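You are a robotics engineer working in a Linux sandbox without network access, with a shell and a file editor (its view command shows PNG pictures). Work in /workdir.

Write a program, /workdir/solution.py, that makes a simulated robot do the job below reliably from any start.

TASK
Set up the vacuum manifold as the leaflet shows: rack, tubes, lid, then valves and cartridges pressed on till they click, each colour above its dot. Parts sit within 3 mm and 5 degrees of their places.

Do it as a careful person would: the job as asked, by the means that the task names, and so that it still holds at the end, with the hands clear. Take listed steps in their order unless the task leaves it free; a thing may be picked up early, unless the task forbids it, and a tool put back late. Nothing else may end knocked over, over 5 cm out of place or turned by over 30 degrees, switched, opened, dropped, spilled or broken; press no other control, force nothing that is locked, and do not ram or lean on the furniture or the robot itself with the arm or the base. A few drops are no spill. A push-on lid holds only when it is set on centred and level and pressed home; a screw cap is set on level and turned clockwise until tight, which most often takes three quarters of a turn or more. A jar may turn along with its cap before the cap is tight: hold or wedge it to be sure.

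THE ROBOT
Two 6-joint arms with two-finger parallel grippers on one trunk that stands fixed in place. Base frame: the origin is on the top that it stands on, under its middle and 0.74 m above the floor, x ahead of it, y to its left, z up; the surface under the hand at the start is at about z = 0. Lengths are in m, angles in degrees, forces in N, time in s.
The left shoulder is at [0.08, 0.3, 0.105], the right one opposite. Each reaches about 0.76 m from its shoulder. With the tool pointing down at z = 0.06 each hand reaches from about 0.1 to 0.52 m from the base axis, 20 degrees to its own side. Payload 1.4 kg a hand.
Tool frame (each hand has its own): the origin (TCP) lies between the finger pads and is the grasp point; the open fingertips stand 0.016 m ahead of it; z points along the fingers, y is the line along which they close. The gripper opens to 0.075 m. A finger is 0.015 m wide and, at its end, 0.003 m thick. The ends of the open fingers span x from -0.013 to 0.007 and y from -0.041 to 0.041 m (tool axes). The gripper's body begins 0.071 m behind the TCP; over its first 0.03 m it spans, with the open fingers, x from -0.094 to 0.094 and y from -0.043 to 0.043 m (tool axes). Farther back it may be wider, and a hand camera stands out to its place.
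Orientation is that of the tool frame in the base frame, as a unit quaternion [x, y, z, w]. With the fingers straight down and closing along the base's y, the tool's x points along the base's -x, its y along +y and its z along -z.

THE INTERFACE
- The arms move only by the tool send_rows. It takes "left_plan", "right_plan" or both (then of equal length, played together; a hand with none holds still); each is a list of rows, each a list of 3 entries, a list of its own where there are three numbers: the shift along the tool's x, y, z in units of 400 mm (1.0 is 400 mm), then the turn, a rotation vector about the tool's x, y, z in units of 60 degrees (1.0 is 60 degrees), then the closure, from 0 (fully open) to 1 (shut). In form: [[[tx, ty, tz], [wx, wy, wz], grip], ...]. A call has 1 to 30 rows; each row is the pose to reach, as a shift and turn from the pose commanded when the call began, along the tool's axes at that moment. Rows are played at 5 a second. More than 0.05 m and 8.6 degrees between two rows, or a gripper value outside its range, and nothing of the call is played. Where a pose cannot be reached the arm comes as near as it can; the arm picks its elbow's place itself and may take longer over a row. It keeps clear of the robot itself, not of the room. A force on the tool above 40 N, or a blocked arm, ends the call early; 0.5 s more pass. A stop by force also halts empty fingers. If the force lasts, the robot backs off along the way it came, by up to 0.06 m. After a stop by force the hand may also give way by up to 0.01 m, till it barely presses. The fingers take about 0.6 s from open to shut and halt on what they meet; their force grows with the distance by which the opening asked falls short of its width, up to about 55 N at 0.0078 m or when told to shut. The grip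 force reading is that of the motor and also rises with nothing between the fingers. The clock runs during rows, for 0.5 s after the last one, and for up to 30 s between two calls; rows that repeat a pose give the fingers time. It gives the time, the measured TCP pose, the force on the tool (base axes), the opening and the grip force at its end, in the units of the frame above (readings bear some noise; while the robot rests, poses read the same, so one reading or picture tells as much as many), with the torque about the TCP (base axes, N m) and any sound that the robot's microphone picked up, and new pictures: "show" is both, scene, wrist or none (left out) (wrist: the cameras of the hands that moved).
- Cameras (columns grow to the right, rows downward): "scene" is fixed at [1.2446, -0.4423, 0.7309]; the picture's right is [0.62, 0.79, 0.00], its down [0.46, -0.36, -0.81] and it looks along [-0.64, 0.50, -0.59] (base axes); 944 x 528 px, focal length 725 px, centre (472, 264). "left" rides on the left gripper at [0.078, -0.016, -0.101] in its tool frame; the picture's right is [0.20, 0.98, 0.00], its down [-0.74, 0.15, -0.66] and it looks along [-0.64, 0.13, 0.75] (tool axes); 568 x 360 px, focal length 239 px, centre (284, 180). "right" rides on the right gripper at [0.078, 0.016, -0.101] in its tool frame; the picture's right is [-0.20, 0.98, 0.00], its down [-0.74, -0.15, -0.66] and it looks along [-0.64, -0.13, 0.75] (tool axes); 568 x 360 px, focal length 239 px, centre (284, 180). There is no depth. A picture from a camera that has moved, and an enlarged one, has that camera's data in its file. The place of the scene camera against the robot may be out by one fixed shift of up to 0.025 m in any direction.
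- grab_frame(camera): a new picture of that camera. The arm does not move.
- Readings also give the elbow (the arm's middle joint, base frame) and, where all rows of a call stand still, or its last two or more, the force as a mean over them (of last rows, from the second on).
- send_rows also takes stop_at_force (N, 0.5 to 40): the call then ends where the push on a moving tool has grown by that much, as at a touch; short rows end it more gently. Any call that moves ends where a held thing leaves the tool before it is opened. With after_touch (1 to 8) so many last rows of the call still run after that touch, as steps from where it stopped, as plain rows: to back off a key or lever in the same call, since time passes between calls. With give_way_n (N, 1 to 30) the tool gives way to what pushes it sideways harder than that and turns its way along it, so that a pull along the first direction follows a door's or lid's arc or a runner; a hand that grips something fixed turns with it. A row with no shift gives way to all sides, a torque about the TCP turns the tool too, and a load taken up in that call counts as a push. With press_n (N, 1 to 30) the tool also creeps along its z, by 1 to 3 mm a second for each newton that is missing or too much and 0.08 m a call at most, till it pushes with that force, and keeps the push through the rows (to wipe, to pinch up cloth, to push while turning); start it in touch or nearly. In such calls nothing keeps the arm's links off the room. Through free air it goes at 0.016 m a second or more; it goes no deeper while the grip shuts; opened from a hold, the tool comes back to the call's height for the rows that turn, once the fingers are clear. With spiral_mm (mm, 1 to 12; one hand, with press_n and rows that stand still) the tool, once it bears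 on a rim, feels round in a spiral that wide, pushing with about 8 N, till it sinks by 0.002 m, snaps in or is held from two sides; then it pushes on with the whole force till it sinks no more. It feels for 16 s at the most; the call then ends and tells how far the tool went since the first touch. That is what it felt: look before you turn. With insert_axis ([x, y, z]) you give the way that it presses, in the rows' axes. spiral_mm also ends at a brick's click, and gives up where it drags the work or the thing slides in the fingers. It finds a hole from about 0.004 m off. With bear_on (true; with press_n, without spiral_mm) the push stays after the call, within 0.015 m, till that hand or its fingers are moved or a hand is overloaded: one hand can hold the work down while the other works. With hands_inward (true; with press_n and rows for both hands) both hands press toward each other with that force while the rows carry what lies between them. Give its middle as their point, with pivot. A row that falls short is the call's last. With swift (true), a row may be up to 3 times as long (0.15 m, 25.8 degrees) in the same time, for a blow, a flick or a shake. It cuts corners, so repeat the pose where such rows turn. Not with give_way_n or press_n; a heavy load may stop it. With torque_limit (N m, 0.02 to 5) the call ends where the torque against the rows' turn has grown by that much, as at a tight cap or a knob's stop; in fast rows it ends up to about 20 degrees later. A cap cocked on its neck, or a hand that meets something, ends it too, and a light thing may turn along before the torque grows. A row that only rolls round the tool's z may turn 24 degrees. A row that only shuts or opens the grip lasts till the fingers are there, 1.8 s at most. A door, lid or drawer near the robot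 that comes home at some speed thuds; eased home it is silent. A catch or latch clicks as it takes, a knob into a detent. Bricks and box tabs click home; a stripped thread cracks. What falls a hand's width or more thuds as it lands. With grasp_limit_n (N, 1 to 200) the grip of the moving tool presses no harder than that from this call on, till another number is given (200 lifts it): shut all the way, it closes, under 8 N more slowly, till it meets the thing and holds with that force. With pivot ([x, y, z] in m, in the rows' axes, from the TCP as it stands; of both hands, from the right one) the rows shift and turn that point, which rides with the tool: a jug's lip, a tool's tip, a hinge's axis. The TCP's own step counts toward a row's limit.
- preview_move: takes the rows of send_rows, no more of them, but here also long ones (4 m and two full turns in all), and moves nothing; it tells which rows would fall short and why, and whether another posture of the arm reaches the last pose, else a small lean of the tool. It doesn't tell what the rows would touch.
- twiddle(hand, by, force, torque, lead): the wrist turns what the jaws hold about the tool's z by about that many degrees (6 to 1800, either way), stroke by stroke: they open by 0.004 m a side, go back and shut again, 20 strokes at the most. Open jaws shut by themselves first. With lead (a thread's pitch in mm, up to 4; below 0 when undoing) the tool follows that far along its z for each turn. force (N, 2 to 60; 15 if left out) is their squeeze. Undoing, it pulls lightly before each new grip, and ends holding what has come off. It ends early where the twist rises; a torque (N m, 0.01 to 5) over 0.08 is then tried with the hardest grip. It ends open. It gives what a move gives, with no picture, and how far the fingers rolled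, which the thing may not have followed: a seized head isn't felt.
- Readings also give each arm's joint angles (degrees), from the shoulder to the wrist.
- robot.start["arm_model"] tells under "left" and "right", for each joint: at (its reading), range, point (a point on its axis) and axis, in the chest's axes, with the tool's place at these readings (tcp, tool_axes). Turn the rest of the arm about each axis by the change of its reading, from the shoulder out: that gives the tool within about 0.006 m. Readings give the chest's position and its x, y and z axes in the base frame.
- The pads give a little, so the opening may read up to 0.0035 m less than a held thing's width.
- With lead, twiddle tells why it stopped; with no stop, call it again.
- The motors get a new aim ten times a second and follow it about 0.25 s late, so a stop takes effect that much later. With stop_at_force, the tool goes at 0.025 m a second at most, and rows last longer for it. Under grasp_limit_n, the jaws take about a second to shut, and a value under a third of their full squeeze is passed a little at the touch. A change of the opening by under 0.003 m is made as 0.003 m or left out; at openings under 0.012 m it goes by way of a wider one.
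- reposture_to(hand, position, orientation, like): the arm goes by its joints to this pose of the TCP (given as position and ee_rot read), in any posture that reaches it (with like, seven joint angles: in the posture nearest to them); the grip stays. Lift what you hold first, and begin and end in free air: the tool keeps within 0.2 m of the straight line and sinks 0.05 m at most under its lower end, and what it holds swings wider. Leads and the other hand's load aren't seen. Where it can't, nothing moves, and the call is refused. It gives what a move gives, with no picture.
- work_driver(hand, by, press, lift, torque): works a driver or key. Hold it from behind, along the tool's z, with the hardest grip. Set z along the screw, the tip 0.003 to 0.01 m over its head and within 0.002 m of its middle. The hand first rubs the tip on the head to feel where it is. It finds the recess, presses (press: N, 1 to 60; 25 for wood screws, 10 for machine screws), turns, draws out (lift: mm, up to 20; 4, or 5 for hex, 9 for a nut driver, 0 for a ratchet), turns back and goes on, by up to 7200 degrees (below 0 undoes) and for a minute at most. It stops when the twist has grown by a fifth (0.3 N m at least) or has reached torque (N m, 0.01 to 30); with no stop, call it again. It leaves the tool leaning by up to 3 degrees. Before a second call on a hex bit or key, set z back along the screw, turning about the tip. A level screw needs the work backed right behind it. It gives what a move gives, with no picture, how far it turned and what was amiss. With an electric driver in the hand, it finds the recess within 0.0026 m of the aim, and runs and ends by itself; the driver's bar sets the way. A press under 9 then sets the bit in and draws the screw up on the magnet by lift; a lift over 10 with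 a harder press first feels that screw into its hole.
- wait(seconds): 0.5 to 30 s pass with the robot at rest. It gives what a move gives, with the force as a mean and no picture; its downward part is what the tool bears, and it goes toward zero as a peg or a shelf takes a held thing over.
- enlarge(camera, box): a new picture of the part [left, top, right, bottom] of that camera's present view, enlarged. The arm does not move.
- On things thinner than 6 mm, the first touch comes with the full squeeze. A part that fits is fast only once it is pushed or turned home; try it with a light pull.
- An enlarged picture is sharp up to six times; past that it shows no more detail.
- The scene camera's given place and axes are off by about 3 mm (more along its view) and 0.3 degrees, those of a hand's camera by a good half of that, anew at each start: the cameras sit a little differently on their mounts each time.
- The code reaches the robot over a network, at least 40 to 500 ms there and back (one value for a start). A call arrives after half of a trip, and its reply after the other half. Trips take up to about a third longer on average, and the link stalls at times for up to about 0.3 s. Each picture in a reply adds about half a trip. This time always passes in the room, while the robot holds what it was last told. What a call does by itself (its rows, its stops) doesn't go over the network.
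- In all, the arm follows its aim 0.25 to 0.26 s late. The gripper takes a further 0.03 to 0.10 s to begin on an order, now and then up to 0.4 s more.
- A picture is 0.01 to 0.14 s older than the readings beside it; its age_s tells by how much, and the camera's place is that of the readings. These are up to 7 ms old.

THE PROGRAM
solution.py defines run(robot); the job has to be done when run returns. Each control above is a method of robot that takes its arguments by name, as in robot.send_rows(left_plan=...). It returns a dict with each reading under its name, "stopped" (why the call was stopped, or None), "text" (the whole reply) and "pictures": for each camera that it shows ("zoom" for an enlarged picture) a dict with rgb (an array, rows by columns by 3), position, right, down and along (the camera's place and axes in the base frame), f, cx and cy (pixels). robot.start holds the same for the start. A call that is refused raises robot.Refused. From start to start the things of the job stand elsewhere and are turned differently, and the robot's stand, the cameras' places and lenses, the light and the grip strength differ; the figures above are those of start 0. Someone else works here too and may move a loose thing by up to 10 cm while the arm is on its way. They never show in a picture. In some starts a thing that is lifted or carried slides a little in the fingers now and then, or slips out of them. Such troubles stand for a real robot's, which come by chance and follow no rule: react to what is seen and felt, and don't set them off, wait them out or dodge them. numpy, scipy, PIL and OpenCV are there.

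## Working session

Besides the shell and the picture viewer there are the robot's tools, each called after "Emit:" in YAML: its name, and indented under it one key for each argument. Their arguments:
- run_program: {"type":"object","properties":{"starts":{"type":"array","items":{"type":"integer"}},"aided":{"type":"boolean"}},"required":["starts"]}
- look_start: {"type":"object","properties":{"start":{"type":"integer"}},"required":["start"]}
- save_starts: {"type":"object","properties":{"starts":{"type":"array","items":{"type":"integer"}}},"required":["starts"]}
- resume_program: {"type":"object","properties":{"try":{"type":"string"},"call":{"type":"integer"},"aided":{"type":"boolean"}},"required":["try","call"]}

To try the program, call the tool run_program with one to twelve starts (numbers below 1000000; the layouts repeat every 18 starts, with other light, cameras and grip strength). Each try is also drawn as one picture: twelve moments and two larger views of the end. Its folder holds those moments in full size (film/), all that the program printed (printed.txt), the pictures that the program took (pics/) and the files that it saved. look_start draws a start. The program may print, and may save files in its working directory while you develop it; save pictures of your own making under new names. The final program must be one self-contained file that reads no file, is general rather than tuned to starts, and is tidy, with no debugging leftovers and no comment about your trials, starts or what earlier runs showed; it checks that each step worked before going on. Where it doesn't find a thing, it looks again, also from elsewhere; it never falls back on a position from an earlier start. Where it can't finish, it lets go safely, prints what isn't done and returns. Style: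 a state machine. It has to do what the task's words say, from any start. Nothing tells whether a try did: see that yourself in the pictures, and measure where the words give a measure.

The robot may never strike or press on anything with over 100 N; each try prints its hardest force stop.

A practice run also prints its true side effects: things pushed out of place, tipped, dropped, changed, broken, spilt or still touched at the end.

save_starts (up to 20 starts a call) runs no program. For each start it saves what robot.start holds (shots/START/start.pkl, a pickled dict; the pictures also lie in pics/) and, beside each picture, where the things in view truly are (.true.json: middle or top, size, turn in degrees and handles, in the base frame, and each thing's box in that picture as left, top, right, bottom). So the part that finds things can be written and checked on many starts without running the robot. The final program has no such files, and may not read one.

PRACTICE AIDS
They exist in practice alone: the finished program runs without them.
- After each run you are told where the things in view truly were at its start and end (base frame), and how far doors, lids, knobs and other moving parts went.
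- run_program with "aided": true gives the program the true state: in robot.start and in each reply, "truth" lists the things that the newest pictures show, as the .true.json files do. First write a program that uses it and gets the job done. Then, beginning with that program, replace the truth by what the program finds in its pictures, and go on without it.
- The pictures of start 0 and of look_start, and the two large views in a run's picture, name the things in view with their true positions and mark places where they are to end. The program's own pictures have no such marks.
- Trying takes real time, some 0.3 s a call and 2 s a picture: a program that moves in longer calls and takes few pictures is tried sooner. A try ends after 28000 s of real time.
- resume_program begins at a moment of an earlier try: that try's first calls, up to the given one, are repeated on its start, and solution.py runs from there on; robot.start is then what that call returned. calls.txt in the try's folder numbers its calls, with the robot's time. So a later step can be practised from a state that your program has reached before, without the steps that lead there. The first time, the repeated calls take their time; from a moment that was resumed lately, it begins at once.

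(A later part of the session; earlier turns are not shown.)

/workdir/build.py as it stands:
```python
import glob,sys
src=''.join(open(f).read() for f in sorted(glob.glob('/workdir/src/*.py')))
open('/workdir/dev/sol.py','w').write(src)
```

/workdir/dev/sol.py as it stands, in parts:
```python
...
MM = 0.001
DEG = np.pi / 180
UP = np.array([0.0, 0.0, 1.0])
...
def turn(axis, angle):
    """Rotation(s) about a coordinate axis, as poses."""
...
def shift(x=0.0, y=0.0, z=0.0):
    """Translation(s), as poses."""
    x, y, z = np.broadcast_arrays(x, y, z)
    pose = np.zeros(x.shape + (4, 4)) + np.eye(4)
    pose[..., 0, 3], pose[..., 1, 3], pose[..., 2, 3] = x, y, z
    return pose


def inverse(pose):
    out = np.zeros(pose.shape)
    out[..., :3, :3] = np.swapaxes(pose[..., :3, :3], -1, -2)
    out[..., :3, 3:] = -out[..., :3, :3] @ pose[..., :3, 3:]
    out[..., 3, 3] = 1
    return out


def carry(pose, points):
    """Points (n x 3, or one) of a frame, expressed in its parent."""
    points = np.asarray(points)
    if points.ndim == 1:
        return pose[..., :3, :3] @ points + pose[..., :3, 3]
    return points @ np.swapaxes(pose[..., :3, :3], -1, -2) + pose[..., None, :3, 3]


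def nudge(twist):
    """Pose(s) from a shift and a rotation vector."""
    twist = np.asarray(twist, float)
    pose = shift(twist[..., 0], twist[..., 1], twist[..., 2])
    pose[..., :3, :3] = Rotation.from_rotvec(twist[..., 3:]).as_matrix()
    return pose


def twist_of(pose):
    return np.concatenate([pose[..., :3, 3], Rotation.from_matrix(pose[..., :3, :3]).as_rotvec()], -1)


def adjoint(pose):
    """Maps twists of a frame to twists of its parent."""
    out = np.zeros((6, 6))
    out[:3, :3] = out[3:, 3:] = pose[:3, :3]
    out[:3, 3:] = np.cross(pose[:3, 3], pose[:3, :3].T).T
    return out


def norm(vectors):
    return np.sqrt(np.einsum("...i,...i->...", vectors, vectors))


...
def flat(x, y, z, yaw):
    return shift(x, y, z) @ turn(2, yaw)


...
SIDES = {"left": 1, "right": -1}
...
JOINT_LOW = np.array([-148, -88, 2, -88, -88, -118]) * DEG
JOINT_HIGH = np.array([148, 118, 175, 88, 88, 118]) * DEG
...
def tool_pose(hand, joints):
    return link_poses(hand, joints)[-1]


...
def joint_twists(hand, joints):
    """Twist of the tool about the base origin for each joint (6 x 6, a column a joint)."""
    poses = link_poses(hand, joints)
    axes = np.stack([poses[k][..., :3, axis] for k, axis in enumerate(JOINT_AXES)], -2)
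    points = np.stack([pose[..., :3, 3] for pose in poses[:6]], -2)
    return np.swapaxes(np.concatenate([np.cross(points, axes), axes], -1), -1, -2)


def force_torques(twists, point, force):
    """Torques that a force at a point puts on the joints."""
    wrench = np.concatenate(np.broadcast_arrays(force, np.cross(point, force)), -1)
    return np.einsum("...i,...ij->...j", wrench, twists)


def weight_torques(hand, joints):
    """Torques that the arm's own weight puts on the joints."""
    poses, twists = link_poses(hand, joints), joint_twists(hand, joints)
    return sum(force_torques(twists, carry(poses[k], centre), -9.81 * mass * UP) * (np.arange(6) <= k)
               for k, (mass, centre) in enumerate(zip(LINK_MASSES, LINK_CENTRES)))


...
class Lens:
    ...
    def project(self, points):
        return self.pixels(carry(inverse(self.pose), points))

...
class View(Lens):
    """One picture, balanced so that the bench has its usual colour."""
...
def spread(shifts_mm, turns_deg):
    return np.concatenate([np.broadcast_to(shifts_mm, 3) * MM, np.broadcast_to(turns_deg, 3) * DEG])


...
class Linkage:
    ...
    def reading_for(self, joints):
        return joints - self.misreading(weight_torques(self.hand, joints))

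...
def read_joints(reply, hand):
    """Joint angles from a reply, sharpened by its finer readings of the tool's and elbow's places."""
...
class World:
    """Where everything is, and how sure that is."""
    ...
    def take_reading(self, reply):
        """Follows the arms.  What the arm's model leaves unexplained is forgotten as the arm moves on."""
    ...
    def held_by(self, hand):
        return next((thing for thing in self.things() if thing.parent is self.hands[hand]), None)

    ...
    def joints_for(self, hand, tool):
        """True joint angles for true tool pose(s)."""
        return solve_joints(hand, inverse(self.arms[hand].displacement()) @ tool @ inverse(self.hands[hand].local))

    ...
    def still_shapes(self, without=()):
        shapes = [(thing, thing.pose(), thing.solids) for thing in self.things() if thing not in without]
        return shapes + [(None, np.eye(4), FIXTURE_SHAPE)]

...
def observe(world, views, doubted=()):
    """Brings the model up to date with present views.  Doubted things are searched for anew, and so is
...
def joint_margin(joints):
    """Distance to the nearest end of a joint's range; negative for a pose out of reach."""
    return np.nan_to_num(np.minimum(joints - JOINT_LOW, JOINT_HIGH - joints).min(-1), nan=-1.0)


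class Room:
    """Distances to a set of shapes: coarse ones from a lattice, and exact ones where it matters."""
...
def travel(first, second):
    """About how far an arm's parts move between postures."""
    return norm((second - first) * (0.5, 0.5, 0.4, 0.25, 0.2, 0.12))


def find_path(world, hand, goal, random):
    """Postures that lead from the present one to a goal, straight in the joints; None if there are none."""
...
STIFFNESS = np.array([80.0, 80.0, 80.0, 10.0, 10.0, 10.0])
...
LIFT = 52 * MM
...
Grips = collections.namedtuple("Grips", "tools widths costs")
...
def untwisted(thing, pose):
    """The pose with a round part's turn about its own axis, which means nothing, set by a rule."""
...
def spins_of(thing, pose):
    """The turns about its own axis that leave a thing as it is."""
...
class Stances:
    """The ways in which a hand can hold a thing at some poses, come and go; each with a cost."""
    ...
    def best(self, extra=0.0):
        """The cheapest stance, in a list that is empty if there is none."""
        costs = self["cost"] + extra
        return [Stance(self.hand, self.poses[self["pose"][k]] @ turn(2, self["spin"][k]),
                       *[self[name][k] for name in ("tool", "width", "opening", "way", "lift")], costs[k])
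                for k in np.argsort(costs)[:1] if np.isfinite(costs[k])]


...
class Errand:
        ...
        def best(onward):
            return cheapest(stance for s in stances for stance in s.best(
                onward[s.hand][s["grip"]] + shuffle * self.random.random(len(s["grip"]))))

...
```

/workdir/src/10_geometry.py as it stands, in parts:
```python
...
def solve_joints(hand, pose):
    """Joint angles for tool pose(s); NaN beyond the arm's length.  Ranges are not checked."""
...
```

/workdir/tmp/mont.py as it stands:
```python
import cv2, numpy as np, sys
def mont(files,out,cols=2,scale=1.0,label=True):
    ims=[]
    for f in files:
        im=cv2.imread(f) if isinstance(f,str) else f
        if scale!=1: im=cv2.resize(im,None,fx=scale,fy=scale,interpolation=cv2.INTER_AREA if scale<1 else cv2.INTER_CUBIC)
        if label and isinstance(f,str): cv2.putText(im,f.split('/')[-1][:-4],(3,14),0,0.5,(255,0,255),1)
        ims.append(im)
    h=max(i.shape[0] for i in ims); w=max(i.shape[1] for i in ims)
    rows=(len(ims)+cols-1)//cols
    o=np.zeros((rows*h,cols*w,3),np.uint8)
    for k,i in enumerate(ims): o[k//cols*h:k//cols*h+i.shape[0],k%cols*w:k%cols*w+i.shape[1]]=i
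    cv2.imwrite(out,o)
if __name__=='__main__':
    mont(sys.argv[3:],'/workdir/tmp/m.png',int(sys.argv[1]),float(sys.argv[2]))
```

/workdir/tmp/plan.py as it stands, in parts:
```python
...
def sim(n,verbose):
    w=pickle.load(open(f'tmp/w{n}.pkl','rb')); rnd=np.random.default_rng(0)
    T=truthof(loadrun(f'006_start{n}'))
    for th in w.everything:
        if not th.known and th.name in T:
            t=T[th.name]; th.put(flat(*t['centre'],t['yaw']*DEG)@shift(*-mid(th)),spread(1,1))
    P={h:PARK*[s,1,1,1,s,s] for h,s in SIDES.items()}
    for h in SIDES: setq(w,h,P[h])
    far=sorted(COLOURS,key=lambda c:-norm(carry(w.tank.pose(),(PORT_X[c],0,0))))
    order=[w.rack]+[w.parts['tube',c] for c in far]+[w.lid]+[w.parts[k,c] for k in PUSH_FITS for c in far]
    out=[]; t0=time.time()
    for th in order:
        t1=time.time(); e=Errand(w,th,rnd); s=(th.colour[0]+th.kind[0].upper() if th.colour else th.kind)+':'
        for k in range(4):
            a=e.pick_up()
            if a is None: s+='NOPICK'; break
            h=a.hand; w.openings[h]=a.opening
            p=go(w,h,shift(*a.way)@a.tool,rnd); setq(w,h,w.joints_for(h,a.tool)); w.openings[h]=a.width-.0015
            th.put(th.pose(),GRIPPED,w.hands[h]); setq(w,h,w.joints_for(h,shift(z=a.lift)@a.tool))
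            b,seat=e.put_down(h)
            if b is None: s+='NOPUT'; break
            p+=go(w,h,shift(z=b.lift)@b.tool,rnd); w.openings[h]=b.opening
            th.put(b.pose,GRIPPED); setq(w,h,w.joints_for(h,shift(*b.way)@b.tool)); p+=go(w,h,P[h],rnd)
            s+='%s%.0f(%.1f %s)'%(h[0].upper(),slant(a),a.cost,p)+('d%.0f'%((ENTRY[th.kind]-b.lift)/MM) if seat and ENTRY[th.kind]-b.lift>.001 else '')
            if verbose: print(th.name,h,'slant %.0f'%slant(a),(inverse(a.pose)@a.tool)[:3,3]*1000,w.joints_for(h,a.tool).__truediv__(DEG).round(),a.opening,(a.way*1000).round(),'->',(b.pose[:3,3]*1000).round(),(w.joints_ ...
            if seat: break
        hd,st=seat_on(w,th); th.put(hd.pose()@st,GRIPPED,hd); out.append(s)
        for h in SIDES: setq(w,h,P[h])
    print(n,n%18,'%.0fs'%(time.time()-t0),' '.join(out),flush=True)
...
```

```bash
cd /workdir; sed -i 's/th.put(th.pose(),GRIPPED,w.hands\[h\])/th.put(a.pose,GRIPPED,w.hands[h])/' tmp/plan.py; (python3 tmp/plan.py 18 20 22 23 25 26 > tmp/p1.txt 2>&1 &  python3 tmp/plan.py 27 28 29 30 32 35 > tmp/p2.txt 2>&1; wait); cat tmp/p1.txt tmp/p2.txt
```

```text
18 0 56s rack:L54(2.0 121)d30 rT:R75(1.3 121)d20 yT:L60(1.1 121)d12 gT:L54(0.4 121) bT:L48(0.7 121)d6 lid:L48(6.5 131)R0(4.1 111)L60(0.5 121) rV:R54(3.9 121)R90(0.8 121) yV:L54(0.7 221) gV:L-90(4.3 211)R90(0.6 121) bV:R54(0.5 121) rC:R90(0.7 122) yC:R-40(3.8 121)L90(0.6 122) gC:L-40(3.7 121)R90(0.7 122) bC:L67(1.8 122)
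20 2 75s rack:L75(3.6 131)R67(1.0 121)d12 bT:R82(2.3 121)d20 gT:R67(1.1 121)d6 yT:R60(0.7 121) rT:R54(0.9 121)d12 lid:L20(4.3 111)R54(0.9 121) bV:L-40(3.8 121)R90(0.7 121) gV:L54(3.8 221)L90(0.7 121) yV:R75(1.3 121) rV:R135(4.4 131)L90(0.7 121) bC:L90(0.7 122) gC:L-40(3.8 121)R90(0.7 122) yC:L-40(3.8 121)R90(0.8 122) rC:L90(0.6 122)
22 4 53s rack:L67(1.0 122)d12 bT:L67(1.5 121)d12 gT:R60(0.9 121)d6 yT:R60(0.6 121) rT:R48(0.7 121)d6 lid:L20(3.5 121)R60(0.5 121) bV:R54(3.9 121)R90(0.8 121) gV:R54(0.7 121) yV:R48(0.6 121) rV:L48(0.5 121) bC:L90(1.8 222) gC:R-90(14.0 121)L90(0.6 122) yC:L90(2.4 121) rC:L90(2.5 131)
23 5 66s rack:L75(2.9 131)R54(0.5 121) bT:R75(1.4 122)d20 gT:R60(0.7 121) yT:R54(0.4 121) rT:R48(0.7 121)d6 lid:L35(3.2 111)R60(0.6 121) bV:L54(4.1 121)L90(0.7 121) gV:R54(0.9 111) yV:R48(0.5 121) rV:R90(0.7 121) bC:L75(1.0 122) gC:R-40(3.8 121)L90(0.8 122) yC:L-40(3.7 121)R90(0.7 122) rC:R90(0.8 122)
25 7 62s rack:R54(0.4 121) bT:R48(0.7 121)d6 gT:R48(0.4 121) yT:R48(0.4 121) rT:R42(0.6 121) lid:L42(6.2 142)R0(3.8 111)R42(0.7 121) bV:L48(0.6 121) gV:R42(0.6 121) yV:L42(0.5 221) rV:L35(0.5 221) bC:L82(1.0 122) gC:L-40(3.9 122)R75(0.9 122) yC:NOPICK rC:R75(1.5 322)
26 8 53s rack:L60(3.4 131)R60(1.1 121)d12 rT:R54(0.8 121)d6 yT:R60(0.9 121)d12 gT:R67(0.9 121)d12 bT:R60(0.9 121)d12 lid:L67(1.1 131) rV:R54(0.6 121) yV:R54(0.6 121) gV:R54(0.6 121) bV:R54(0.5 121) rC:R90(1.3 122) yC:R-40(3.7 121)L90(0.6 122) gC:L-40(3.7 121)R90(0.7 122) bC:L-90(3.3 121)R90(0.6 122)
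27 9 52s rack:L60(0.8 121) bT:R75(1.6 121)d20 gT:L60(1.0 121)d6 yT:R60(0.7 121)d6 rT:L48(0.9 111)d6 lid:L42(6.6 121)R0(4.0 111)L54(0.6 221) bV:L-40(3.9 122)R90(0.8 121) gV:R75(4.6 121) yV:L48(0.6 121) rV:L75(1.4 121) bC:R90(1.7 131) gC:L75(3.9 222) yC:L-40(3.7 121)R82(0.7 122) rC:L75(0.9 122)
28 10 60s rack:L54(0.5 121) bT:R60(1.0 121)d12 gT:R60(0.6 121) yT:R54(0.4 121) rT:R48(0.7 121)d6 lid:R60(0.5 121) bV:R54(0.5 121) gV:L54(0.5 121) yV:NOPICK rV:L42(0.5 221) bC:L135(4.2 132)R90(0.8 122) gC:L-40(4.1 121)R90(0.6 122) yC:R-40(3.8 132)L90(0.8 122) rC:L90(1.0 122)
29 11 73s rack:L42(4.0 111)R67(1.6 221)d20 rT:L60(1.1 121)d12 yT:R60(1.0 121)d12 gT:R67(0.9 121)d12 bT:R60(1.0 121)d12 lid:NOPICK rV:R120(5.0 121)R90(0.6 121) yV:R54(0.5 121) gV:R54(0.7 121) bV:R54(0.5 121) rC:R90(2.6 121) yC:L-40(3.6 121)R90(0.6 122) gC:R-40(3.6 121)L90(0.6 122) bC:L82(0.7 122)
30 12 60s rack:R82(2.6 221)d30 rT:R75(1.3 121)d20 yT:R60(1.0 121)d12 gT:R54(0.5 121) bT:R48(0.8 121)d6 lid:L20(3.6 111)R60(0.6 121) rV:L54(3.8 121)L90(0.8 121) yV:R54(0.9 121) gV:R60(1.6 121) bV:L48(0.8 221) rC:L135(3.6 132)R90(0.7 122) yC:L-60(3.8 121)R90(0.6 122) gC:NOPICK bC:R82(1.8 122)
32 14 48s rack:L67(1.0 121)d12 bT:R67(1.4 121)d12 gT:R60(1.0 121)d12 yT:L60(0.7 111) rT:L48(0.9 111)d6 lid:L67(0.5 121) bV:R54(3.8 121)R90(0.8 121) gV:R54(0.9 121) yV:R48(0.6 121) rV:R75(1.2 121) bC:L90(0.6 122) gC:L-40(3.7 121)R90(0.8 122) yC:L90(0.9 122) rC:L90(2.3 121)
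35 17 57s rack:L60(0.7 121)d6 bT:R75(1.4 121)d20 gT:L60(0.7 121) yT:L54(0.5 111) rT:L42(0.8 121)d6 lid:L54(3.6 121)R60(1.0 121) bV:L54(1.0 121) gV:L54(0.6 221) yV:R120(3.6 111)R90(0.7 122) rV:L42(0.5 121) bC:L90(0.9 122) gC:R-40(3.8 121)L90(0.6 122) yC:R-40(3.7 121)L90(0.8 122) rC:R90(0.6 122)
```

```bash
cd /workdir; cat > src/70_arms.py <<'E'


# ---------------------------------------------------------------------------------------------
# Driving the arms
# ---------------------------------------------------------------------------------------------

WIDEST = 75 * MM
MASS = {"rack": 0.12, "lid": 0.18}


class Setback(Exception):
    """A step didn't work out."""


def between(first, second, count):
    """Poses that lead evenly from one pose to another."""
    return first @ nudge(np.linspace(0, 1, count + 1)[1:, None] * twist_of(inverse(first) @ second))


class Arm:
    """One arm.  Its joints are soft and they stick, so each is commanded ahead of where it is to be: by
    what friction takes, which is learnt as the arm moves, and by what a load or a wanted push takes."""

    FRICTION = np.array([0.27, 0.45, 0.3, 0.45, 0.5, 0.4]) * DEG
    FRICTION_BY_LOAD = np.array([0.0, 0.083, 0.08, 0.25, 0.25, 0.25]) * DEG
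    SAG = np.array([0.0, 0.2, 0.15, 0.0, 0.0, 0.0]) * DEG
    CHOICES = np.array(list(itertools.product((False, True), repeat=6)))

    def __init__(self, robot, world, hand, random):
        self.robot, self.world, self.hand, self.random = robot, world, hand, random
        self.linkage, self.frame = world.arms[hand], world.hands[hand]
        self.command, self.command_known, self.closure = self.linkage.read, False, 0.0
        self.leads, self.clicks, self.grip_force = np.zeros((3, 6)), 0, 0.0

    def tool(self):
        return self.frame.pose()

    def opening(self):
        return self.world.openings[self.hand]

    def held(self):
        return self.world.held_by(self.hand)

    def note(self, reply):
        self.world.take_reading(reply)
        self.grip_force = reply[self.hand + "_grip_force"]
        self.clicks += "click" in reply["text"].lower()
        if reply["stopped"]:
            self.command, self.command_known = self.linkage.read, False
            raise Setback(f"the {self.hand} arm stopped: {reply['stopped']}")

    def fix_command(self):
        """Rows count from the commanded pose, which no reading tells; this sets it outright."""
        joints = np.clip(self.linkage.read - self.SAG, JOINT_LOW + DEG, JOINT_HIGH - DEG)
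        pose = tool_pose(self.hand, joints)
        self.note(self.robot.reposture_to(hand=self.hand, position=pose[:3, 3].tolist(),
                                          orientation=Rotation.from_matrix(pose[:3, :3]).as_quat().tolist()))
        self.command, self.command_known = joints, True

    def send(self, commands, **options):
        """Plays commanded postures, a row each, with more rows put in where a step is too long."""
        steps = [self.command]
        for command in np.clip(commands, JOINT_LOW, JOINT_HIGH):
            step = twist_of(inverse(tool_pose(self.hand, steps[-1])) @ tool_pose(self.hand, command))
            steps += list(np.linspace(steps[-1], command, int(max(norm(step[:3]) / 0.046, norm(step[3:]) / (8 * DEG))) + 2)[1:])
        for part in np.array_split(steps[1:], (len(steps) + 28) // 30):
            twists = twist_of(inverse(tool_pose(self.hand, self.command)) @ tool_pose(self.hand, part))
            rows = [[(twist[:3] / 0.4).tolist(), (twist[3:] / (60 * DEG)).tolist(), self.closure] for twist in twists]
            reply = self.robot.send_rows(**{self.hand + "_plan": rows}, **options)
            self.command = part[-1]
            self.note(reply)

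    def commands_for(self, readings, ways, push=np.zeros(3)):
        """What to command so that joints moving these ways (-1, 0, 1) get to these readings."""
        held, tools, twists = self.held(), tool_pose(self.hand, readings), joint_twists(self.hand, readings)
        torques = force_torques(twists, tools[..., :3, 3], push)
        if held:
            torques = force_torques(twists, carry(tools @ held.local, held.centre), push + 9.81 * MASS.get(held.kind, 0) * UP)
        friction = self.FRICTION + self.FRICTION_BY_LOAD * np.abs(weight_torques(self.hand, readings) - torques)
        return readings + ways * friction + self.leads[ways, np.arange(6)] - self.SAG + torques / STIFFNESS

    def follow(self, postures, learn=True):
        """Moves through true postures, a row each."""
        if (joint_margin(postures) < -2 * DEG).any():
            raise Setback(f"a pose is out of the {self.hand} arm's reach")
        linkage = self.linkage
        readings = linkage.read + linkage.reading_for(postures) - linkage.reading_for(linkage.joints())
        steps, ways = np.diff(readings, axis=0, prepend=[linkage.read]), [np.zeros(6, int)]
        for step in steps:
            ways.append(np.where(np.abs(step) > 0.012 * DEG, np.sign(step).astype(int), ways[-1]))
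        commands = self.commands_for(readings, np.array(ways[1:]))
        self.send(np.vstack([commands, commands[-1]]))
        if learn:
            short = np.clip(readings[-1] - linkage.read, -0.6 * DEG, 0.6 * DEG)
            stuck = np.abs(linkage.read - readings[0] + steps[0]) < 0.015 * DEG
            self.leads[ways[-1], np.arange(6)] += np.abs(ways[-1]) * short + stuck * ways[-1] * 0.03 * DEG
            self.leads = np.clip(self.leads, -1.5 * DEG, 1.5 * DEG)

    def travel_to(self, goal):
        """Goes to a true posture on a free path."""
        if joint_margin(goal) < 0:
            raise Setback(f"a pose is out of the {self.hand} arm's reach")
        if not self.command_known:
            self.fix_command()
        path = find_path(self.world, self.hand, goal, self.random)
        if path is None:
            raise Setback(f"the {self.hand} arm has no free path")
        postures, stride = [], 0.03 if self.held() else 0.04
        for start, end in itertools.pairwise([self.linkage.joints()] + path):
            share = np.linspace(0, 1, int(travel(start, end) / stride) + 4)[1:, None]
            postures += list(start + (end - start) * (share - np.sin(2 * np.pi * share) / 8))
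        self.follow(np.array(postures))

    def glide(self, *tools, stride=8 * MM, learn=True):
        """Moves the tool on straight lines through poses."""
        legs = [between(first, second, int(norm(second[:3, 3] - first[:3, 3]) / stride) + 1)
                for first, second in itertools.pairwise((self.tool(),) + tools)]
        self.follow(self.world.joints_for(self.hand, np.concatenate(legs)), learn)

    def settle(self, tool, point, tolerance, tries=5):
        """Brings the tool to a pose in free air, with as few joints as will do.  The tolerance is that of
        the place of a point (in the tool's frame) and of the turn.  Gives the miss as a share of it."""
        for left in range(tries, -1, -1):
            axes, joints = shift(*carry(tool, point)), self.linkage.joints()
            miss = twist_of(inverse(axes) @ tool @ inverse(self.tool()) @ axes) / tolerance
            if norm(miss) < 1 or not left:
                return norm(miss)
            effects = (adjoint(inverse(axes)) @ joint_twists(self.hand, joints) / tolerance[:, None]) * self.CHOICES[:, None]
            moves = np.linalg.pinv(effects) @ miss
            scatter = norm(norm(np.swapaxes(effects, 1, 2)) * (0.02 * DEG + 0.08 * np.abs(moves)))
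            costs = np.hypot(norm((effects @ moves[..., None])[..., 0] - miss), scatter)
            self.follow(joints + moves[1 + costs[1:].argmin()] * np.array([[0.6], [1.0]]))

    def push(self, readings, forces):
        """Pushes down with one force after the other, while the joints are held at some readings."""
        twists, point = joint_twists(self.hand, readings), tool_pose(self.hand, readings)[:3, 3]
        levers = force_torques(twists, point, -UP)
        ways = (np.sign(levers) * (np.abs(levers) > 0.02)).astype(int)
        self.send([self.commands_for(readings, ways * (force > 0), -force * UP) for force in forces])

    def set_opening(self, opening, **options):
        self.closure = float(np.clip(1 - opening / WIDEST, 0, 1))
        self.send([self.command] * 2, **options)
E
python3 build.py
cat > dev/rec.py <<'E'
import os; os.environ['OPENBLAS_NUM_THREADS']='1'
import pickle,time
class Rec:
    """robot wrapper that logs the calls"""
    def __init__(s,robot):
        s.r=robot; s.start=robot.start; s.Refused=robot.Refused; s.n=0; s.f=open('log.stream','wb'); s.txt=open('trace.txt','w'); s.t=0; s.rec('start',{},robot.start); s.t0=time.time()
    def say(s,*a): print('[%d %.0fs]'%(s.n,s.t),*a,file=s.txt,flush=True)
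    def rec(s,name,kw,r):
        d={k:v for k,v in r.items() if k!='pictures'}
        d['pictures']={c:{k:v for k,v in p.items() if k!='rgb'} for c,p in r.get('pictures',{}).items()}
        if 'left_position' in r: s.last=r; s.t=r['time_s']
        pickle.dump(dict(n=s.n,name=name,kw=kw,r=d,t=time.time()),s.f); s.f.flush()
    def __getattr__(s,name):
        if name.startswith('__'): raise AttributeError(name)
        def call(**kw):
            s.n+=1
            try: r=getattr(s.r,name)(**kw)
            except s.Refused as e: s.say('REFUSED',name,e); raise
            s.rec(name,kw,r)
            extra=[l for l in r['text'].split('\n') if l and not l.startswith(('time_s','left_','right_','chest','left joints','right joints','truth'))]
            if (extra and name not in('enlarge','grab_frame')) or r.get('stopped'): s.say(name,'TEXT',extra,r.get('stopped'))
            return r
        return call
E
cat > solution.py <<'E'
import sys; sys.path.insert(0,'/workdir/dev')
from rec import Rec
from sol import *
np.set_printoptions(precision=2,suppress=True,linewidth=170)
def run(robot):
    r=Rec(robot); w=World(r.start); rnd=np.random.default_rng(0); A={h:Arm(r,w,h,rnd) for h in SIDES}
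    M=lambda h,a: np.array(a)*DEG*[SIDES[h],1,1,1,SIDES[h],SIDES[h]]
    G=lambda c: View(c,r.grab_frame(camera=c)['pictures'][c],w.balances[c])
    def zoom(c,p,z):
        l=w.lenses[c]; l.pose=w.cameras[c].pose(); u=np.clip(l.project(p),l.size/z/2,l.size-l.size/z/2)
        return View(c,r.enlarge(camera=c,box=[int(x) for x in (*(u-l.size/z/2),*(u+l.size/z/2))])['pictures']['zoom'],w.balances[c])
    for a in ([0,-20,115,68,43,-98],[17,-2,89,69,51,-73]):
        for h in SIDES: A[h].travel_to(M(h,a)); r.say(h,(w.arms[h].joints()-M(h,a))/DEG)
        observe(w,[G(c) for c in ('scene','left','right')])
    r.say([t.name for t in w.everything if not t.known])
    A['left'].travel_to(M('left',[25,-25,100,70,0,0]))
    a=A['right']; h='right'
    def state(tag): r.say(tag,'tool',a.tool()[:3,3]*1000,'q',a.linkage.read/DEG,'lag',(a.command-a.linkage.read)/DEG,'F',r.last.get(h+'_mean force',r.last[h+'_wrist_force']),r.last[h+'_wrist_torque'],'w %.1f'%(a.opening()*1000),a.grip_force)
    # grips on a standing cartridge
    c=w.parts['cartridge','green']
    for sl,ht,dp in ((60,48,11),(54,44,5),(35,50,5),(0,50,5)):
        try:
            g=Grips((shift(z=ht*MM)@turn(1,np.pi-sl*DEG)@shift(2*MM,0,-dp*MM))[None],np.array([.022]),np.zeros(1))
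            P=untwisted(c,c.pose()); s=Stances(Room(w,w.still_shapes()),h,P[None],spins_of(c,P),g,LIFT,5*DEG).best()[0]
            a.set_opening(s.opening); a.travel_to(w.joints_for(h,shift(*s.way)@s.tool)); observe(w,[G(h)])
            T=untwisted(c,c.pose())@inverse(P)@s.tool
            r.say('settle',a.settle(shift(*s.way)@T,(0,0,0),spread(0.7,2)),a.leads[1:]/DEG); a.glide(T); r.say('miss',(T[:3,3]-a.tool()[:3,3])*1000,a.settle(T,(0,0,0),spread(0.7,2)))
            a.set_opening(0); state(('grip',sl,ht,dp)); G(h); zoom('scene',T[:3,3],5); a.set_opening(s.opening); a.glide(shift(*s.way)@T)
        except (Setback,IndexError) as e: r.say('setback',e)
    a.set_opening(0)
    T=flat(0.62,-0.2,0.03,10*DEG)@turn(1,np.pi-48*DEG); a.travel_to(w.joints_for(h,T)); zoom('scene',T[:3,3]+(0,0,.04),4)
    try:
        for z in range(20,4,-2):
            T[2,3]=z*MM; a.glide(T,learn=z>16); state(z)
        q=a.linkage.read
        for F in (5,10,15,20,25,30): a.push(q,[F-2.5,F,F,F]); state(('F',F))
        zoom('scene',T[:3,3]+(0,0,.04),4)
        a.push(q,[25,20,15,10,5,0,0,0]); state('off')
    except Setback as e: r.say('setback',e); state('after')
E
```

```text
(no output)
```

Emit:
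run_program:
  starts: [3]
  aided: true

```text
start 3: the program ran to its end; ended at 134 s after 84 calls; force stops 0; side effects: none; picture: runs/007_start3/film.png
truly, at the start (base frame, m): manifold tank middle [0.637, 0.049, 0.062], turned -2.0 degrees; collection rack middle [0.55, 0.172, 0.057], turned 0.0 degrees; manifold lid middle [0.44, 0.329, 0.031], turned 153.0 degrees; red collection tube middle [0.316, 0.082, 0.058], turned 0.0 degrees; yellow collection tube middle [0.212, 0.082, 0.058], turned 0.0 degrees; green collection tube middle [0.368, 0.082, 0.058], turned 0.0 degrees; blue collection tube middle [0.264, 0.082, 0.058], turned 0.0 degrees; red flow valve middle [0.295, -0.088, 0.015], turned 177.0 degrees; red extraction cartridge middle [0.131, 0.139, 0.009], turned -21.0 degrees; yellow flow valve middle [0.346, -0.01, 0.016], turned 174.0 degrees; yellow extraction cartridge middle [0.264, 0.02, 0.045], turned 0.0 degrees; green flow valve middle [0.212, -0.042, 0.027], turned 0.0 degrees; green extraction cartridge middle [0.316, 0.02, 0.045], turned 0.0 degrees; blue flow valve middle [0.153, 0.081, 0.008], turned -89.0 degrees; blue extraction cartridge middle [0.231, -0.124, 0.009], turned -2.0 degrees; lid board middle [0.55, 0.24, 0.004], turned 0.0 degrees
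truly, at the end (base frame, m): manifold tank middle [0.637, 0.049, 0.062], turned -2.0 degrees; collection rack middle [0.55, 0.172, 0.057], turned 0.0 degrees; manifold lid middle [0.44, 0.329, 0.031], turned 153.0 degrees; red collection tube middle [0.316, 0.082, 0.058], turned 0.0 degrees; yellow collection tube middle [0.212, 0.082, 0.058], turned 0.0 degrees; green collection tube middle [0.368, 0.082, 0.058], turned 0.0 degrees; blue collection tube middle [0.264, 0.082, 0.058], turned 0.0 degrees; red flow valve middle [0.295, -0.088, 0.015], turned 177.0 degrees; red extraction cartridge middle [0.131, 0.139, 0.009], turned -21.0 degrees; yellow flow valve middle [0.346, -0.01, 0.016], turned 174.0 degrees; yellow extraction cartridge middle [0.264, 0.02, 0.045], turned 0.0 degrees; green flow valve middle [0.212, -0.042, 0.027], turned 0.0 degrees; green extraction cartridge middle [0.315, 0.021, 0.045], turned -1.0 degrees; blue flow valve middle [0.153, 0.081, 0.008], turned -89.0 degrees; blue extraction cartridge middle [0.231, -0.124, 0.009], turned -2.0 degrees; spectrophotometer wavelength dial middle [0.226, 0.745, 0.215], turned to -0.0 degrees (shut 0.0, open 150.0)
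truly, parts that move: spectrophotometer wavelength dial turns from 0 (shut) to 150 (open) degrees: -0 at the start, -0 to -0 on the way, -0 at the end
```

```bash
cd /workdir; cat runs/007_start3/trace.txt; ls runs/007_start3/pics/*.png | tr '\n' ' ' | sed 's/runs.007_start3.pics.//g'; python3 tmp/mont.py 3 0.65 runs/007_start3/pics/*zoom.png
```

```text
[2 7s] left [ 0.01 -0.45 -0.21  0.21 -0.9   0.1 ]
[4 13s] right [-0.27 -0.12 -0.43  0.63  0.59 -0.41]
[8 27s] left [ 0.05 -0.21  0.01 -0.12 -0.04 -0.14]
[9 30s] right [ 0.22 -0.2  -0.07 -0.25  0.    0.3 ]
[12 30s] ['lid', 'board', 'red cartridge']
[22 53s] settle 2.1978528472015735 [[ 0.1   0.1   0.06 -0.16  0.01 -0.13]
 [ 0.05  0.21  0.06 -0.25 -0.04  0.05]]
[23 55s] miss [ 0.45 -0.02  0.36] 0.8429443332918299
[24 56s] ('grip', 60, 48, 11) tool [299.83   7.49  59.3 ] q [ 45.14  -2.13 140.79 -19.91 -21.3  -13.2 ] lag [ 0.24  0.67  0.81 -1.2   0.38  0.51] F [0.55, -0.66, 2.3] [-0.06, 0.07, 0.06] w 17.3 57.9
[36 70s] settle 0.9919528762082053 [[ 0.08  0.02  0.25  0.19 -0.01 -0.  ]
 [-0.01  0.26 -0.45 -0.6  -0.39  0.07]]
[37 72s] miss [ 0.22 -0.62 -0.04] 0.948227024726547
[38 74s] ('grip', 54, 44, 5) tool [302.95  12.54  53.19] q [ 42.93   3.13 131.48  -6.4  -29.5  -23.6 ] lag [-0.29  0.71  0.69 -0.82 -0.69 -0.09] F [-0.75, -0.11, 1.53] [-0.07, 0.05, -0.03] w 17.6 58.2
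[50 89s] settle 2.0186947473762142 [[-0.06  0.35  0.11  0.38  0.09 -0.08]
 [-0.11 -0.04 -0.48 -0.15 -0.06 -0.23]]
[52 92s] miss [1.33 0.2  1.51] 0.8915401000169098
[53 93s] ('grip', 35, 50, 5) tool [300.24  15.37  60.66] q [ 57.2    9.8  111.2   23.25  15.43  22.89] lag [ 0.01 -1.39  0.04 -1.06  0.39 -0.7 ] F [0.5, 0.29, -0.53] [0.02, 0.09, -0.05] w 17.6 58.5
[63 107s] settle 0.7313180193040392 [[-0.24  0.28  0.08  0.13  0.06  0.32]
 [ 0.01  0.05 -0.12 -0.34 -0.13  0.02]]
[65 110s] miss [-0.93 -1.07  1.33] 0.7184343790523448
[66 111s] ('grip', 0, 50, 5) tool [301.1   19.78  62.75] q [46.94 30.22 79.08 67.52 -0.23 86.5 ] lag [-0.23 -1.44  0.05  0.37 -0.12 -0.64] F [1.12, 1.2, -0.39] [0.02, 0.03, -0.01] w 16.7 58.4
[74 122s] 20 tool [ 619.01 -199.41   17.81] q [10.68 39.39 86.46  2.92  0.24  0.39] lag [-0.03  1.18  0.57 -0.99  0.64 -0.37] F [0.4, -0.4, 2.6] [0.02, 0.06, -0.02] w 0.0 44.5
[75 123s] 18 tool [ 619.74 -199.52   18.37] q [10.65 39.39 86.46  2.72  0.33  0.69] lag [-0.08  1.28 -0.85 -0.9   0.72  0.51] F [-5.1, -0.4, 0.2] [-0.04, 0.05, 0.05] w 0.0 44.1
[76 124s] 16 tool [ 620.44 -200.16   15.66] q [10.75 39.79 86.38  2.5   0.88  0.6 ] lag [-0.1   1.18  0.73 -0.97  0.26 -0.5 ] F [-0.5, -1.0, 1.8] [0.02, 0.08, 0.02] w 0.0 44.5
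[77 125s] 14 tool [ 620.02 -199.55   14.96] q [10.66 39.82 86.47  2.44  0.32  0.49] lag [-0.09  1.33  0.83 -1.28 -0.28 -0.39] F [-1.1, 0.9, 2.5] [-0.04, 0.04, -0.08] w 0.0 44.6
[78 126s] 12 tool [ 621.55 -199.78   14.9 ] q [10.67 39.85 86.8   1.48  0.52  0.5 ] lag [-0.1   1.47  0.68 -0.69  0.62 -0.39] F [-0.4, 1.2, 3.0] [-0.02, 0.05, -0.01] w 0.0 44.3
[79 127s] 10 tool [ 621.8  -198.83   14.53] q [10.72 39.94 86.8   1.32  0.38  0.51] lag [-0.15  1.57  0.87 -0.9  -0.33 -0.4 ] F [-0.5, 0.7, 2.6] [-0.03, 0.13, -0.04] w 0.0 44.7
[80 128s] 8 tool [ 622.04 -199.56   14.19] q [10.67 39.98 86.83  1.22  0.51  0.6 ] lag [-0.1   1.71  1.02 -1.17  0.62 -0.49] F [-4.3, -0.5, 4.4] [-0.04, 0.09, -0.02] w 0.0 43.8
[81 129s] 6 tool [ 622.87 -198.29   14.43] q [10.74 39.99 87.02  0.61  0.36  0.51] lag [-0.09  1.89  1.   -0.91 -0.31 -0.4 ] F [-0.4, -0.1, 4.2] [-0.01, 0.1, -0.05] w 0.0 44.0
[82 131s] ('F', 5) tool [ 622.31 -198.5    12.84] q [10.7  40.12 87.02  0.73  0.25  0.61] lag [ 0.05  2.96  1.82  5.14  0.1  -0.11] F [-0.6, 0.22, 6.3] [-0.05, 0.02, -0.01] w 0.0 44.6
[83 132s] ('F', 10) tool [ 620.44 -198.05    9.82] q [10.81 40.3  87.08  1.08  0.36  0.58] lag [-0.07  4.57  3.03  9.47 -0.02 -0.08] F [-1.22, -0.11, 9.53] [0.0, -0.11, -0.03] w 0.0 44.6
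[84 134s] send_rows TEXT ['stops so far: 1', 'stopped in row 4 (right hand): the arm was blocked (hand on something outside); the commanded pose is now the measured one'] stopped in row 4 (right hand): the arm was blocked (hand on something outside); the commanded pose is now the measured one
[84 134s] setback the right arm stopped: stopped in row 4 (right hand): the arm was blocked (hand on something outside); the commanded pose is now the measured one
[84 134s] after tool [ 622.77 -197.94   15.  ] q [10.75 39.93 86.99  0.7   0.28  0.6 ] lag [0. 0. 0. 0. 0. 0.] F [1.21, 0.56, 14.14] [-0.04, 0.03, -0.02] w 0.0 44.3
000_left.png 000_right.png 000_scene.png 007_scene.png 008_left.png 009_right.png 013_scene.png 014_left.png 015_right.png 022_right.png 032_right.png 033_zoom.png 039_right.png 049_right.png 050_zoom.png 056_right.png 067_right.png 068_zoom.png 075_right.png 083_right.png 084_zoom.png 090_zoom.png 
```

View /workdir/tmp/m.png

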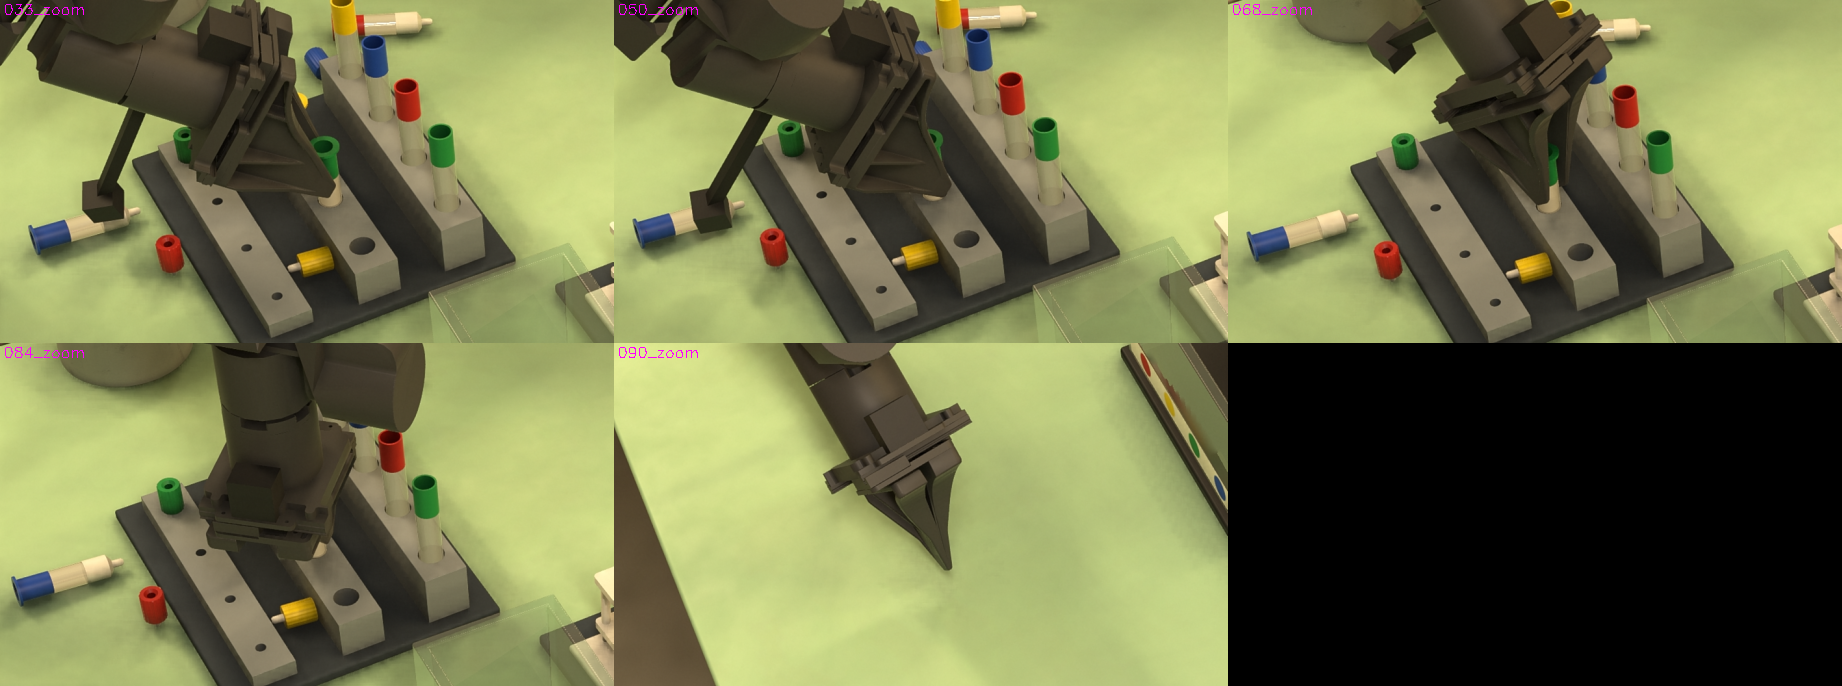

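```bash
cd /workdir; cat >> dev/util.py <<'E'
def stream(run):
    f=open(f'/workdir/runs/{run}/log.stream','rb'); L=[]
    try:
        while True: L.append(pickle.load(f))
    except EOFError: return L
def moves(run):
    cmd={}; last=None
    for l in stream(run):
        r=l['r']
        if 'left_position' not in r: continue
        if l['name']=='reposture_to':
            M=shift(*l['kw']['position']); M[:3,:3]=Rotation.from_quat(l['kw']['orientation']).as_matrix(); cmd[l['kw']['hand']]=M
        for h in SIDES:
            if h+'_plan' in l['kw'] and h in cmd:
                c0=solve_joints(h,cmd[h]); P=[cmd[h]@nudge(np.r_[np.array(x[0])*.4,np.array(x[1])*60*DEG]) for x in l['kw'][h+'_plan']]; cmd[h]=P[-1]
                yield dict(n=l['n'],h=h,c0=c0/DEG,C=solve_joints(h,np.array(P))/DEG,r0=read_joints(last,h)/DEG,r1=read_joints(r,h)/DEG,r=r)
        last=r
E
cat > tmp/an6.py <<'E'
import sys; sys.path.insert(0,'/workdir/dev')
from util import *
for m in moves(sys.argv[1]):
    if m['h']=='right' and int(sys.argv[2])<=m['n']<=int(sys.argv[3]):
        print('%3d %2d'%(m['n'],len(m['C'])),' | '.join('%6.2f %6.2f %5.2f'%(c-a,b-a,c-b) for c,a,b in zip(m['C'][-1],m['r0'],m['r1'])))
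E
python3 tmp/an6.py 007_start3 15 66; python3 tmp/mont.py 2 1.3 runs/007_start3/pics/0{32,49,67,83}_right.png
```

```text
 15 17  27.43  27.19  0.24 |  -3.10  -2.07 -1.03 |  14.98  14.17  0.82 | -41.71 -40.58 -1.13 |  17.82  17.27  0.56 | -45.92 -45.09 -0.83
 16 16  33.74  33.44  0.31 |  -3.06  -1.93 -1.13 |  31.99  31.32  0.67 | -34.02 -33.11 -0.91 |  12.28  11.74  0.54 | -42.90 -42.20 -0.70
 18  3  -0.00  -0.16  0.16 |  -2.10  -1.09 -1.01 |  -0.15   0.07 -0.22 |   1.13   0.42  0.71 |  -2.78  -2.21 -0.57 |   1.41   0.90  0.50
 19  3  -0.00  -0.19  0.19 |   1.01   0.30  0.70 |  -0.15   0.00 -0.15 |  -1.22  -0.04 -1.17 |   0.77  -0.01  0.78 |  -0.95  -0.60 -0.35
 20  3   0.44   0.25  0.19 |  -1.10  -0.27 -0.83 |  -0.15  -0.04 -0.11 |  -1.47  -0.46 -1.02 |  -0.00   0.01 -0.01 |   0.57   0.30  0.27
 21  3  -0.00  -0.02  0.02 |   0.86   0.11  0.74 |  -0.15   0.02 -0.17 |   0.94   0.07  0.88 |   1.18   0.58  0.60 |  -0.00   0.00 -0.00
 22  3   0.45   0.08  0.37 |  -0.20  -0.00 -0.20 |  -0.15  -0.06 -0.09 |   1.04   0.43  0.61 |   0.93   0.40  0.53 |  -0.00   0.00 -0.00
 23  7   1.28   0.92  0.35 |   6.01   5.35  0.67 |   8.01   7.19  0.83 | -14.54 -13.15 -1.39 |   2.21   1.54  0.67 |   0.70   0.19  0.51
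 24  2   0.35   0.11  0.24 |   0.67   0.00  0.67 |   0.83   0.01  0.81 |  -1.39  -0.19 -1.20 |   0.67   0.29  0.38 |   0.51   0.00  0.51
 27  2   0.24  -0.00  0.24 |   0.67   0.00  0.66 |   0.81   0.03  0.79 |  -1.20  -0.09 -1.11 |   0.38  -0.00  0.38 |   0.51   0.20  0.31
 28  7  -0.45  -0.37 -0.08 |  -6.61  -5.87 -0.75 |  -7.37  -6.28 -1.09 |  12.91  12.01  0.91 |  -0.82  -0.27 -0.55 |  -0.00  -0.21  0.20
 29  2  -0.08  -0.00 -0.08 |  -0.75  -0.01 -0.74 |  -1.09  -0.04 -1.05 |   0.91   0.18  0.73 |  -0.55  -0.00 -0.55 |   0.20  -0.00  0.20
 30  9  -1.66  -1.36 -0.30 |   7.31   6.24  1.07 | -10.97  -9.60 -1.36 |  13.97  12.81  1.15 |  -7.99  -7.13 -0.86 | -10.82  -9.99 -0.83
 32  3  -0.69  -0.43 -0.26 |  -0.20  -0.00 -0.20 |  -0.15  -0.26  0.11 |   1.40   0.53  0.87 |   0.00   0.01 -0.01 |  -1.23  -0.90 -0.33
 33  3   0.00   0.11 -0.11 |   1.23   0.48  0.75 |  -0.15   0.05 -0.20 |   0.93   0.15  0.78 |  -1.03  -0.17 -0.86 |   0.85   0.39  0.46
 34  3  -0.37  -0.09 -0.28 |  -1.16  -0.14 -1.02 |  -0.15  -0.09 -0.06 |  -1.53  -0.19 -1.34 |  -0.00   0.18 -0.18 |  -0.00  -0.10  0.10
 35  3   0.00   0.12 -0.12 |  -1.17  -0.32 -0.85 |  -0.15   0.02 -0.17 |   0.92   0.01  0.92 |  -1.03  -0.10 -0.92 |   0.50   0.10  0.40
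 36  3   0.00  -0.01  0.01 |   0.88   0.15  0.73 |  -0.15  -0.00 -0.15 |   1.06   0.13  0.93 |   0.91   0.39  0.52 |  -0.00   0.00 -0.00
 37  7  -0.46  -0.08 -0.38 |   5.45   4.73  0.72 |   7.56   6.86  0.70 | -12.84 -11.93 -0.92 |  -1.78  -0.89 -0.89 |   0.00   0.10 -0.09
 38  2  -0.38  -0.09 -0.29 |   0.72   0.01  0.71 |   0.70   0.01  0.69 |  -0.92  -0.10 -0.82 |  -0.89  -0.20 -0.69 |  -0.09  -0.00 -0.09
 41  2  -0.29  -0.10 -0.20 |   0.71   0.03  0.69 |   0.69   0.01  0.69 |  -0.82   0.00 -0.82 |  -0.69  -0.20 -0.49 |  -0.09  -0.00 -0.09
 42  7   0.05  -0.09  0.13 |  -5.47  -4.32 -1.15 |  -8.24  -7.13 -1.10 |  12.77  11.41  1.36 |   0.93   0.15  0.78 |  -0.49  -0.19 -0.30
 43  2   0.13  -0.01  0.14 |  -1.15  -0.01 -1.14 |  -1.10  -0.02 -1.08 |   1.36   0.10  1.26 |   0.78  -0.00  0.78 |  -0.30   0.00 -0.30
 44 16  14.53  14.32  0.21 |   9.46   8.30  1.17 | -21.81 -20.42 -1.39 |  29.30  28.11  1.19 |  45.20  44.75  0.45 |  46.83  46.29  0.54
 46  3  -0.00  -0.03  0.03 |  -0.20   0.43 -0.63 |  -0.15  -0.79  0.64 |  -1.27   0.12 -1.39 |  -0.95  -0.31 -0.64 |   0.72   0.40  0.32
 47  3   0.00  -0.07  0.07 |  -0.20   0.01 -0.21 |   0.83   0.12  0.72 |   1.45   0.50  0.95 |   0.64   0.03  0.61 |  -0.45  -0.11 -0.34
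 48  3  -0.00  -0.02  0.02 |  -0.20  -0.00 -0.20 |  -0.15  -0.01 -0.14 |  -1.65  -0.80 -0.85 |   0.00   0.07 -0.07 |  -0.00   0.01 -0.01
 49  3  -0.00  -0.00  0.00 |  -0.20  -0.00 -0.20 |  -0.15  -0.02 -0.13 |   1.49   0.19  1.30 |  -0.78  -0.20 -0.58 |  -0.42   0.00 -0.42
 50  3   0.00  -0.08  0.08 |  -0.20   0.03 -0.23 |  -0.15   0.05 -0.20 |   1.66   0.59  1.07 |  -0.00  -0.01  0.01 |  -0.72  -0.10 -0.63
 51  7   0.39   0.36  0.03 |   3.25   2.26  0.99 |   8.79   8.11  0.68 | -11.40 -10.40 -1.00 |   0.71   0.24  0.47 |   0.06   0.19 -0.13
 52  3  -0.00  -0.02  0.02 |  -1.43  -0.05 -1.38 |  -0.15  -0.14 -0.01 |  -1.22  -0.19 -1.03 |   0.80   0.22  0.58 |  -0.71  -0.01 -0.70
 53  2   0.02   0.01  0.01 |  -1.38   0.01 -1.39 |  -0.01  -0.04  0.04 |  -1.03   0.03 -1.06 |   0.58   0.19  0.39 |  -0.70   0.00 -0.70
 56  2   0.01  -0.04  0.04 |  -1.39  -0.09 -1.30 |   0.04   0.08 -0.05 |  -1.06  -0.05 -1.01 |   0.39  -0.04  0.42 |  -0.70  -0.49 -0.22
 57  7  -0.64  -0.47 -0.16 |  -3.60  -2.16 -1.43 |  -9.25  -8.62 -0.64 |  11.18  10.40  0.78 |  -1.16  -0.77 -0.38 |   0.56  -0.11  0.66
 58  2  -0.16  -0.00 -0.16 |  -1.43  -0.00 -1.43 |  -0.64  -0.02 -0.61 |   0.78   0.09  0.69 |  -0.38   0.00 -0.39 |   0.66   0.00  0.66
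 59 21 -10.01  -9.67 -0.34 |  23.29  22.14  1.14 | -33.46 -32.46 -1.01 |  43.72  43.06  0.65 | -15.02 -14.39 -0.63 |  64.85  64.20  0.65
 61  3  -0.55  -0.30 -0.25 |  -1.92  -0.57 -1.36 |  -1.15  -0.18 -0.97 |  -0.00   0.04 -0.04 |   0.00   0.03 -0.03 |   0.76   0.21  0.55
 62  3   0.00   0.12 -0.12 |   1.47   0.17  1.30 |  -0.15   0.03 -0.18 |   0.00  -0.00  0.01 |  -0.90  -0.27 -0.63 |  -0.89  -0.52 -0.38
 63  3  -0.37  -0.11 -0.26 |   1.44   0.16  1.29 |  -0.15   0.08 -0.23 |   0.00  -0.07  0.07 |  -0.00  -0.02  0.02 |   1.04   0.31  0.72
 64  7  -0.36  -0.03 -0.33 |   2.04   0.90  1.14 |   9.71   9.16  0.55 | -10.26  -9.83 -0.43 |  -1.04  -0.33 -0.71 |  -0.49   0.01 -0.49
 65  3  -0.00  -0.00  0.00 |  -1.56  -0.12 -1.44 |  -0.15  -0.09 -0.06 |   1.01   0.57  0.44 |  -0.00  -0.07  0.07 |  -0.65   0.01 -0.66
 66  2   0.00   0.24 -0.23 |  -1.44  -0.00 -1.44 |  -0.06  -0.11  0.05 |   0.44   0.07  0.37 |   0.07   0.19 -0.12 |  -0.66  -0.01 -0.64
```

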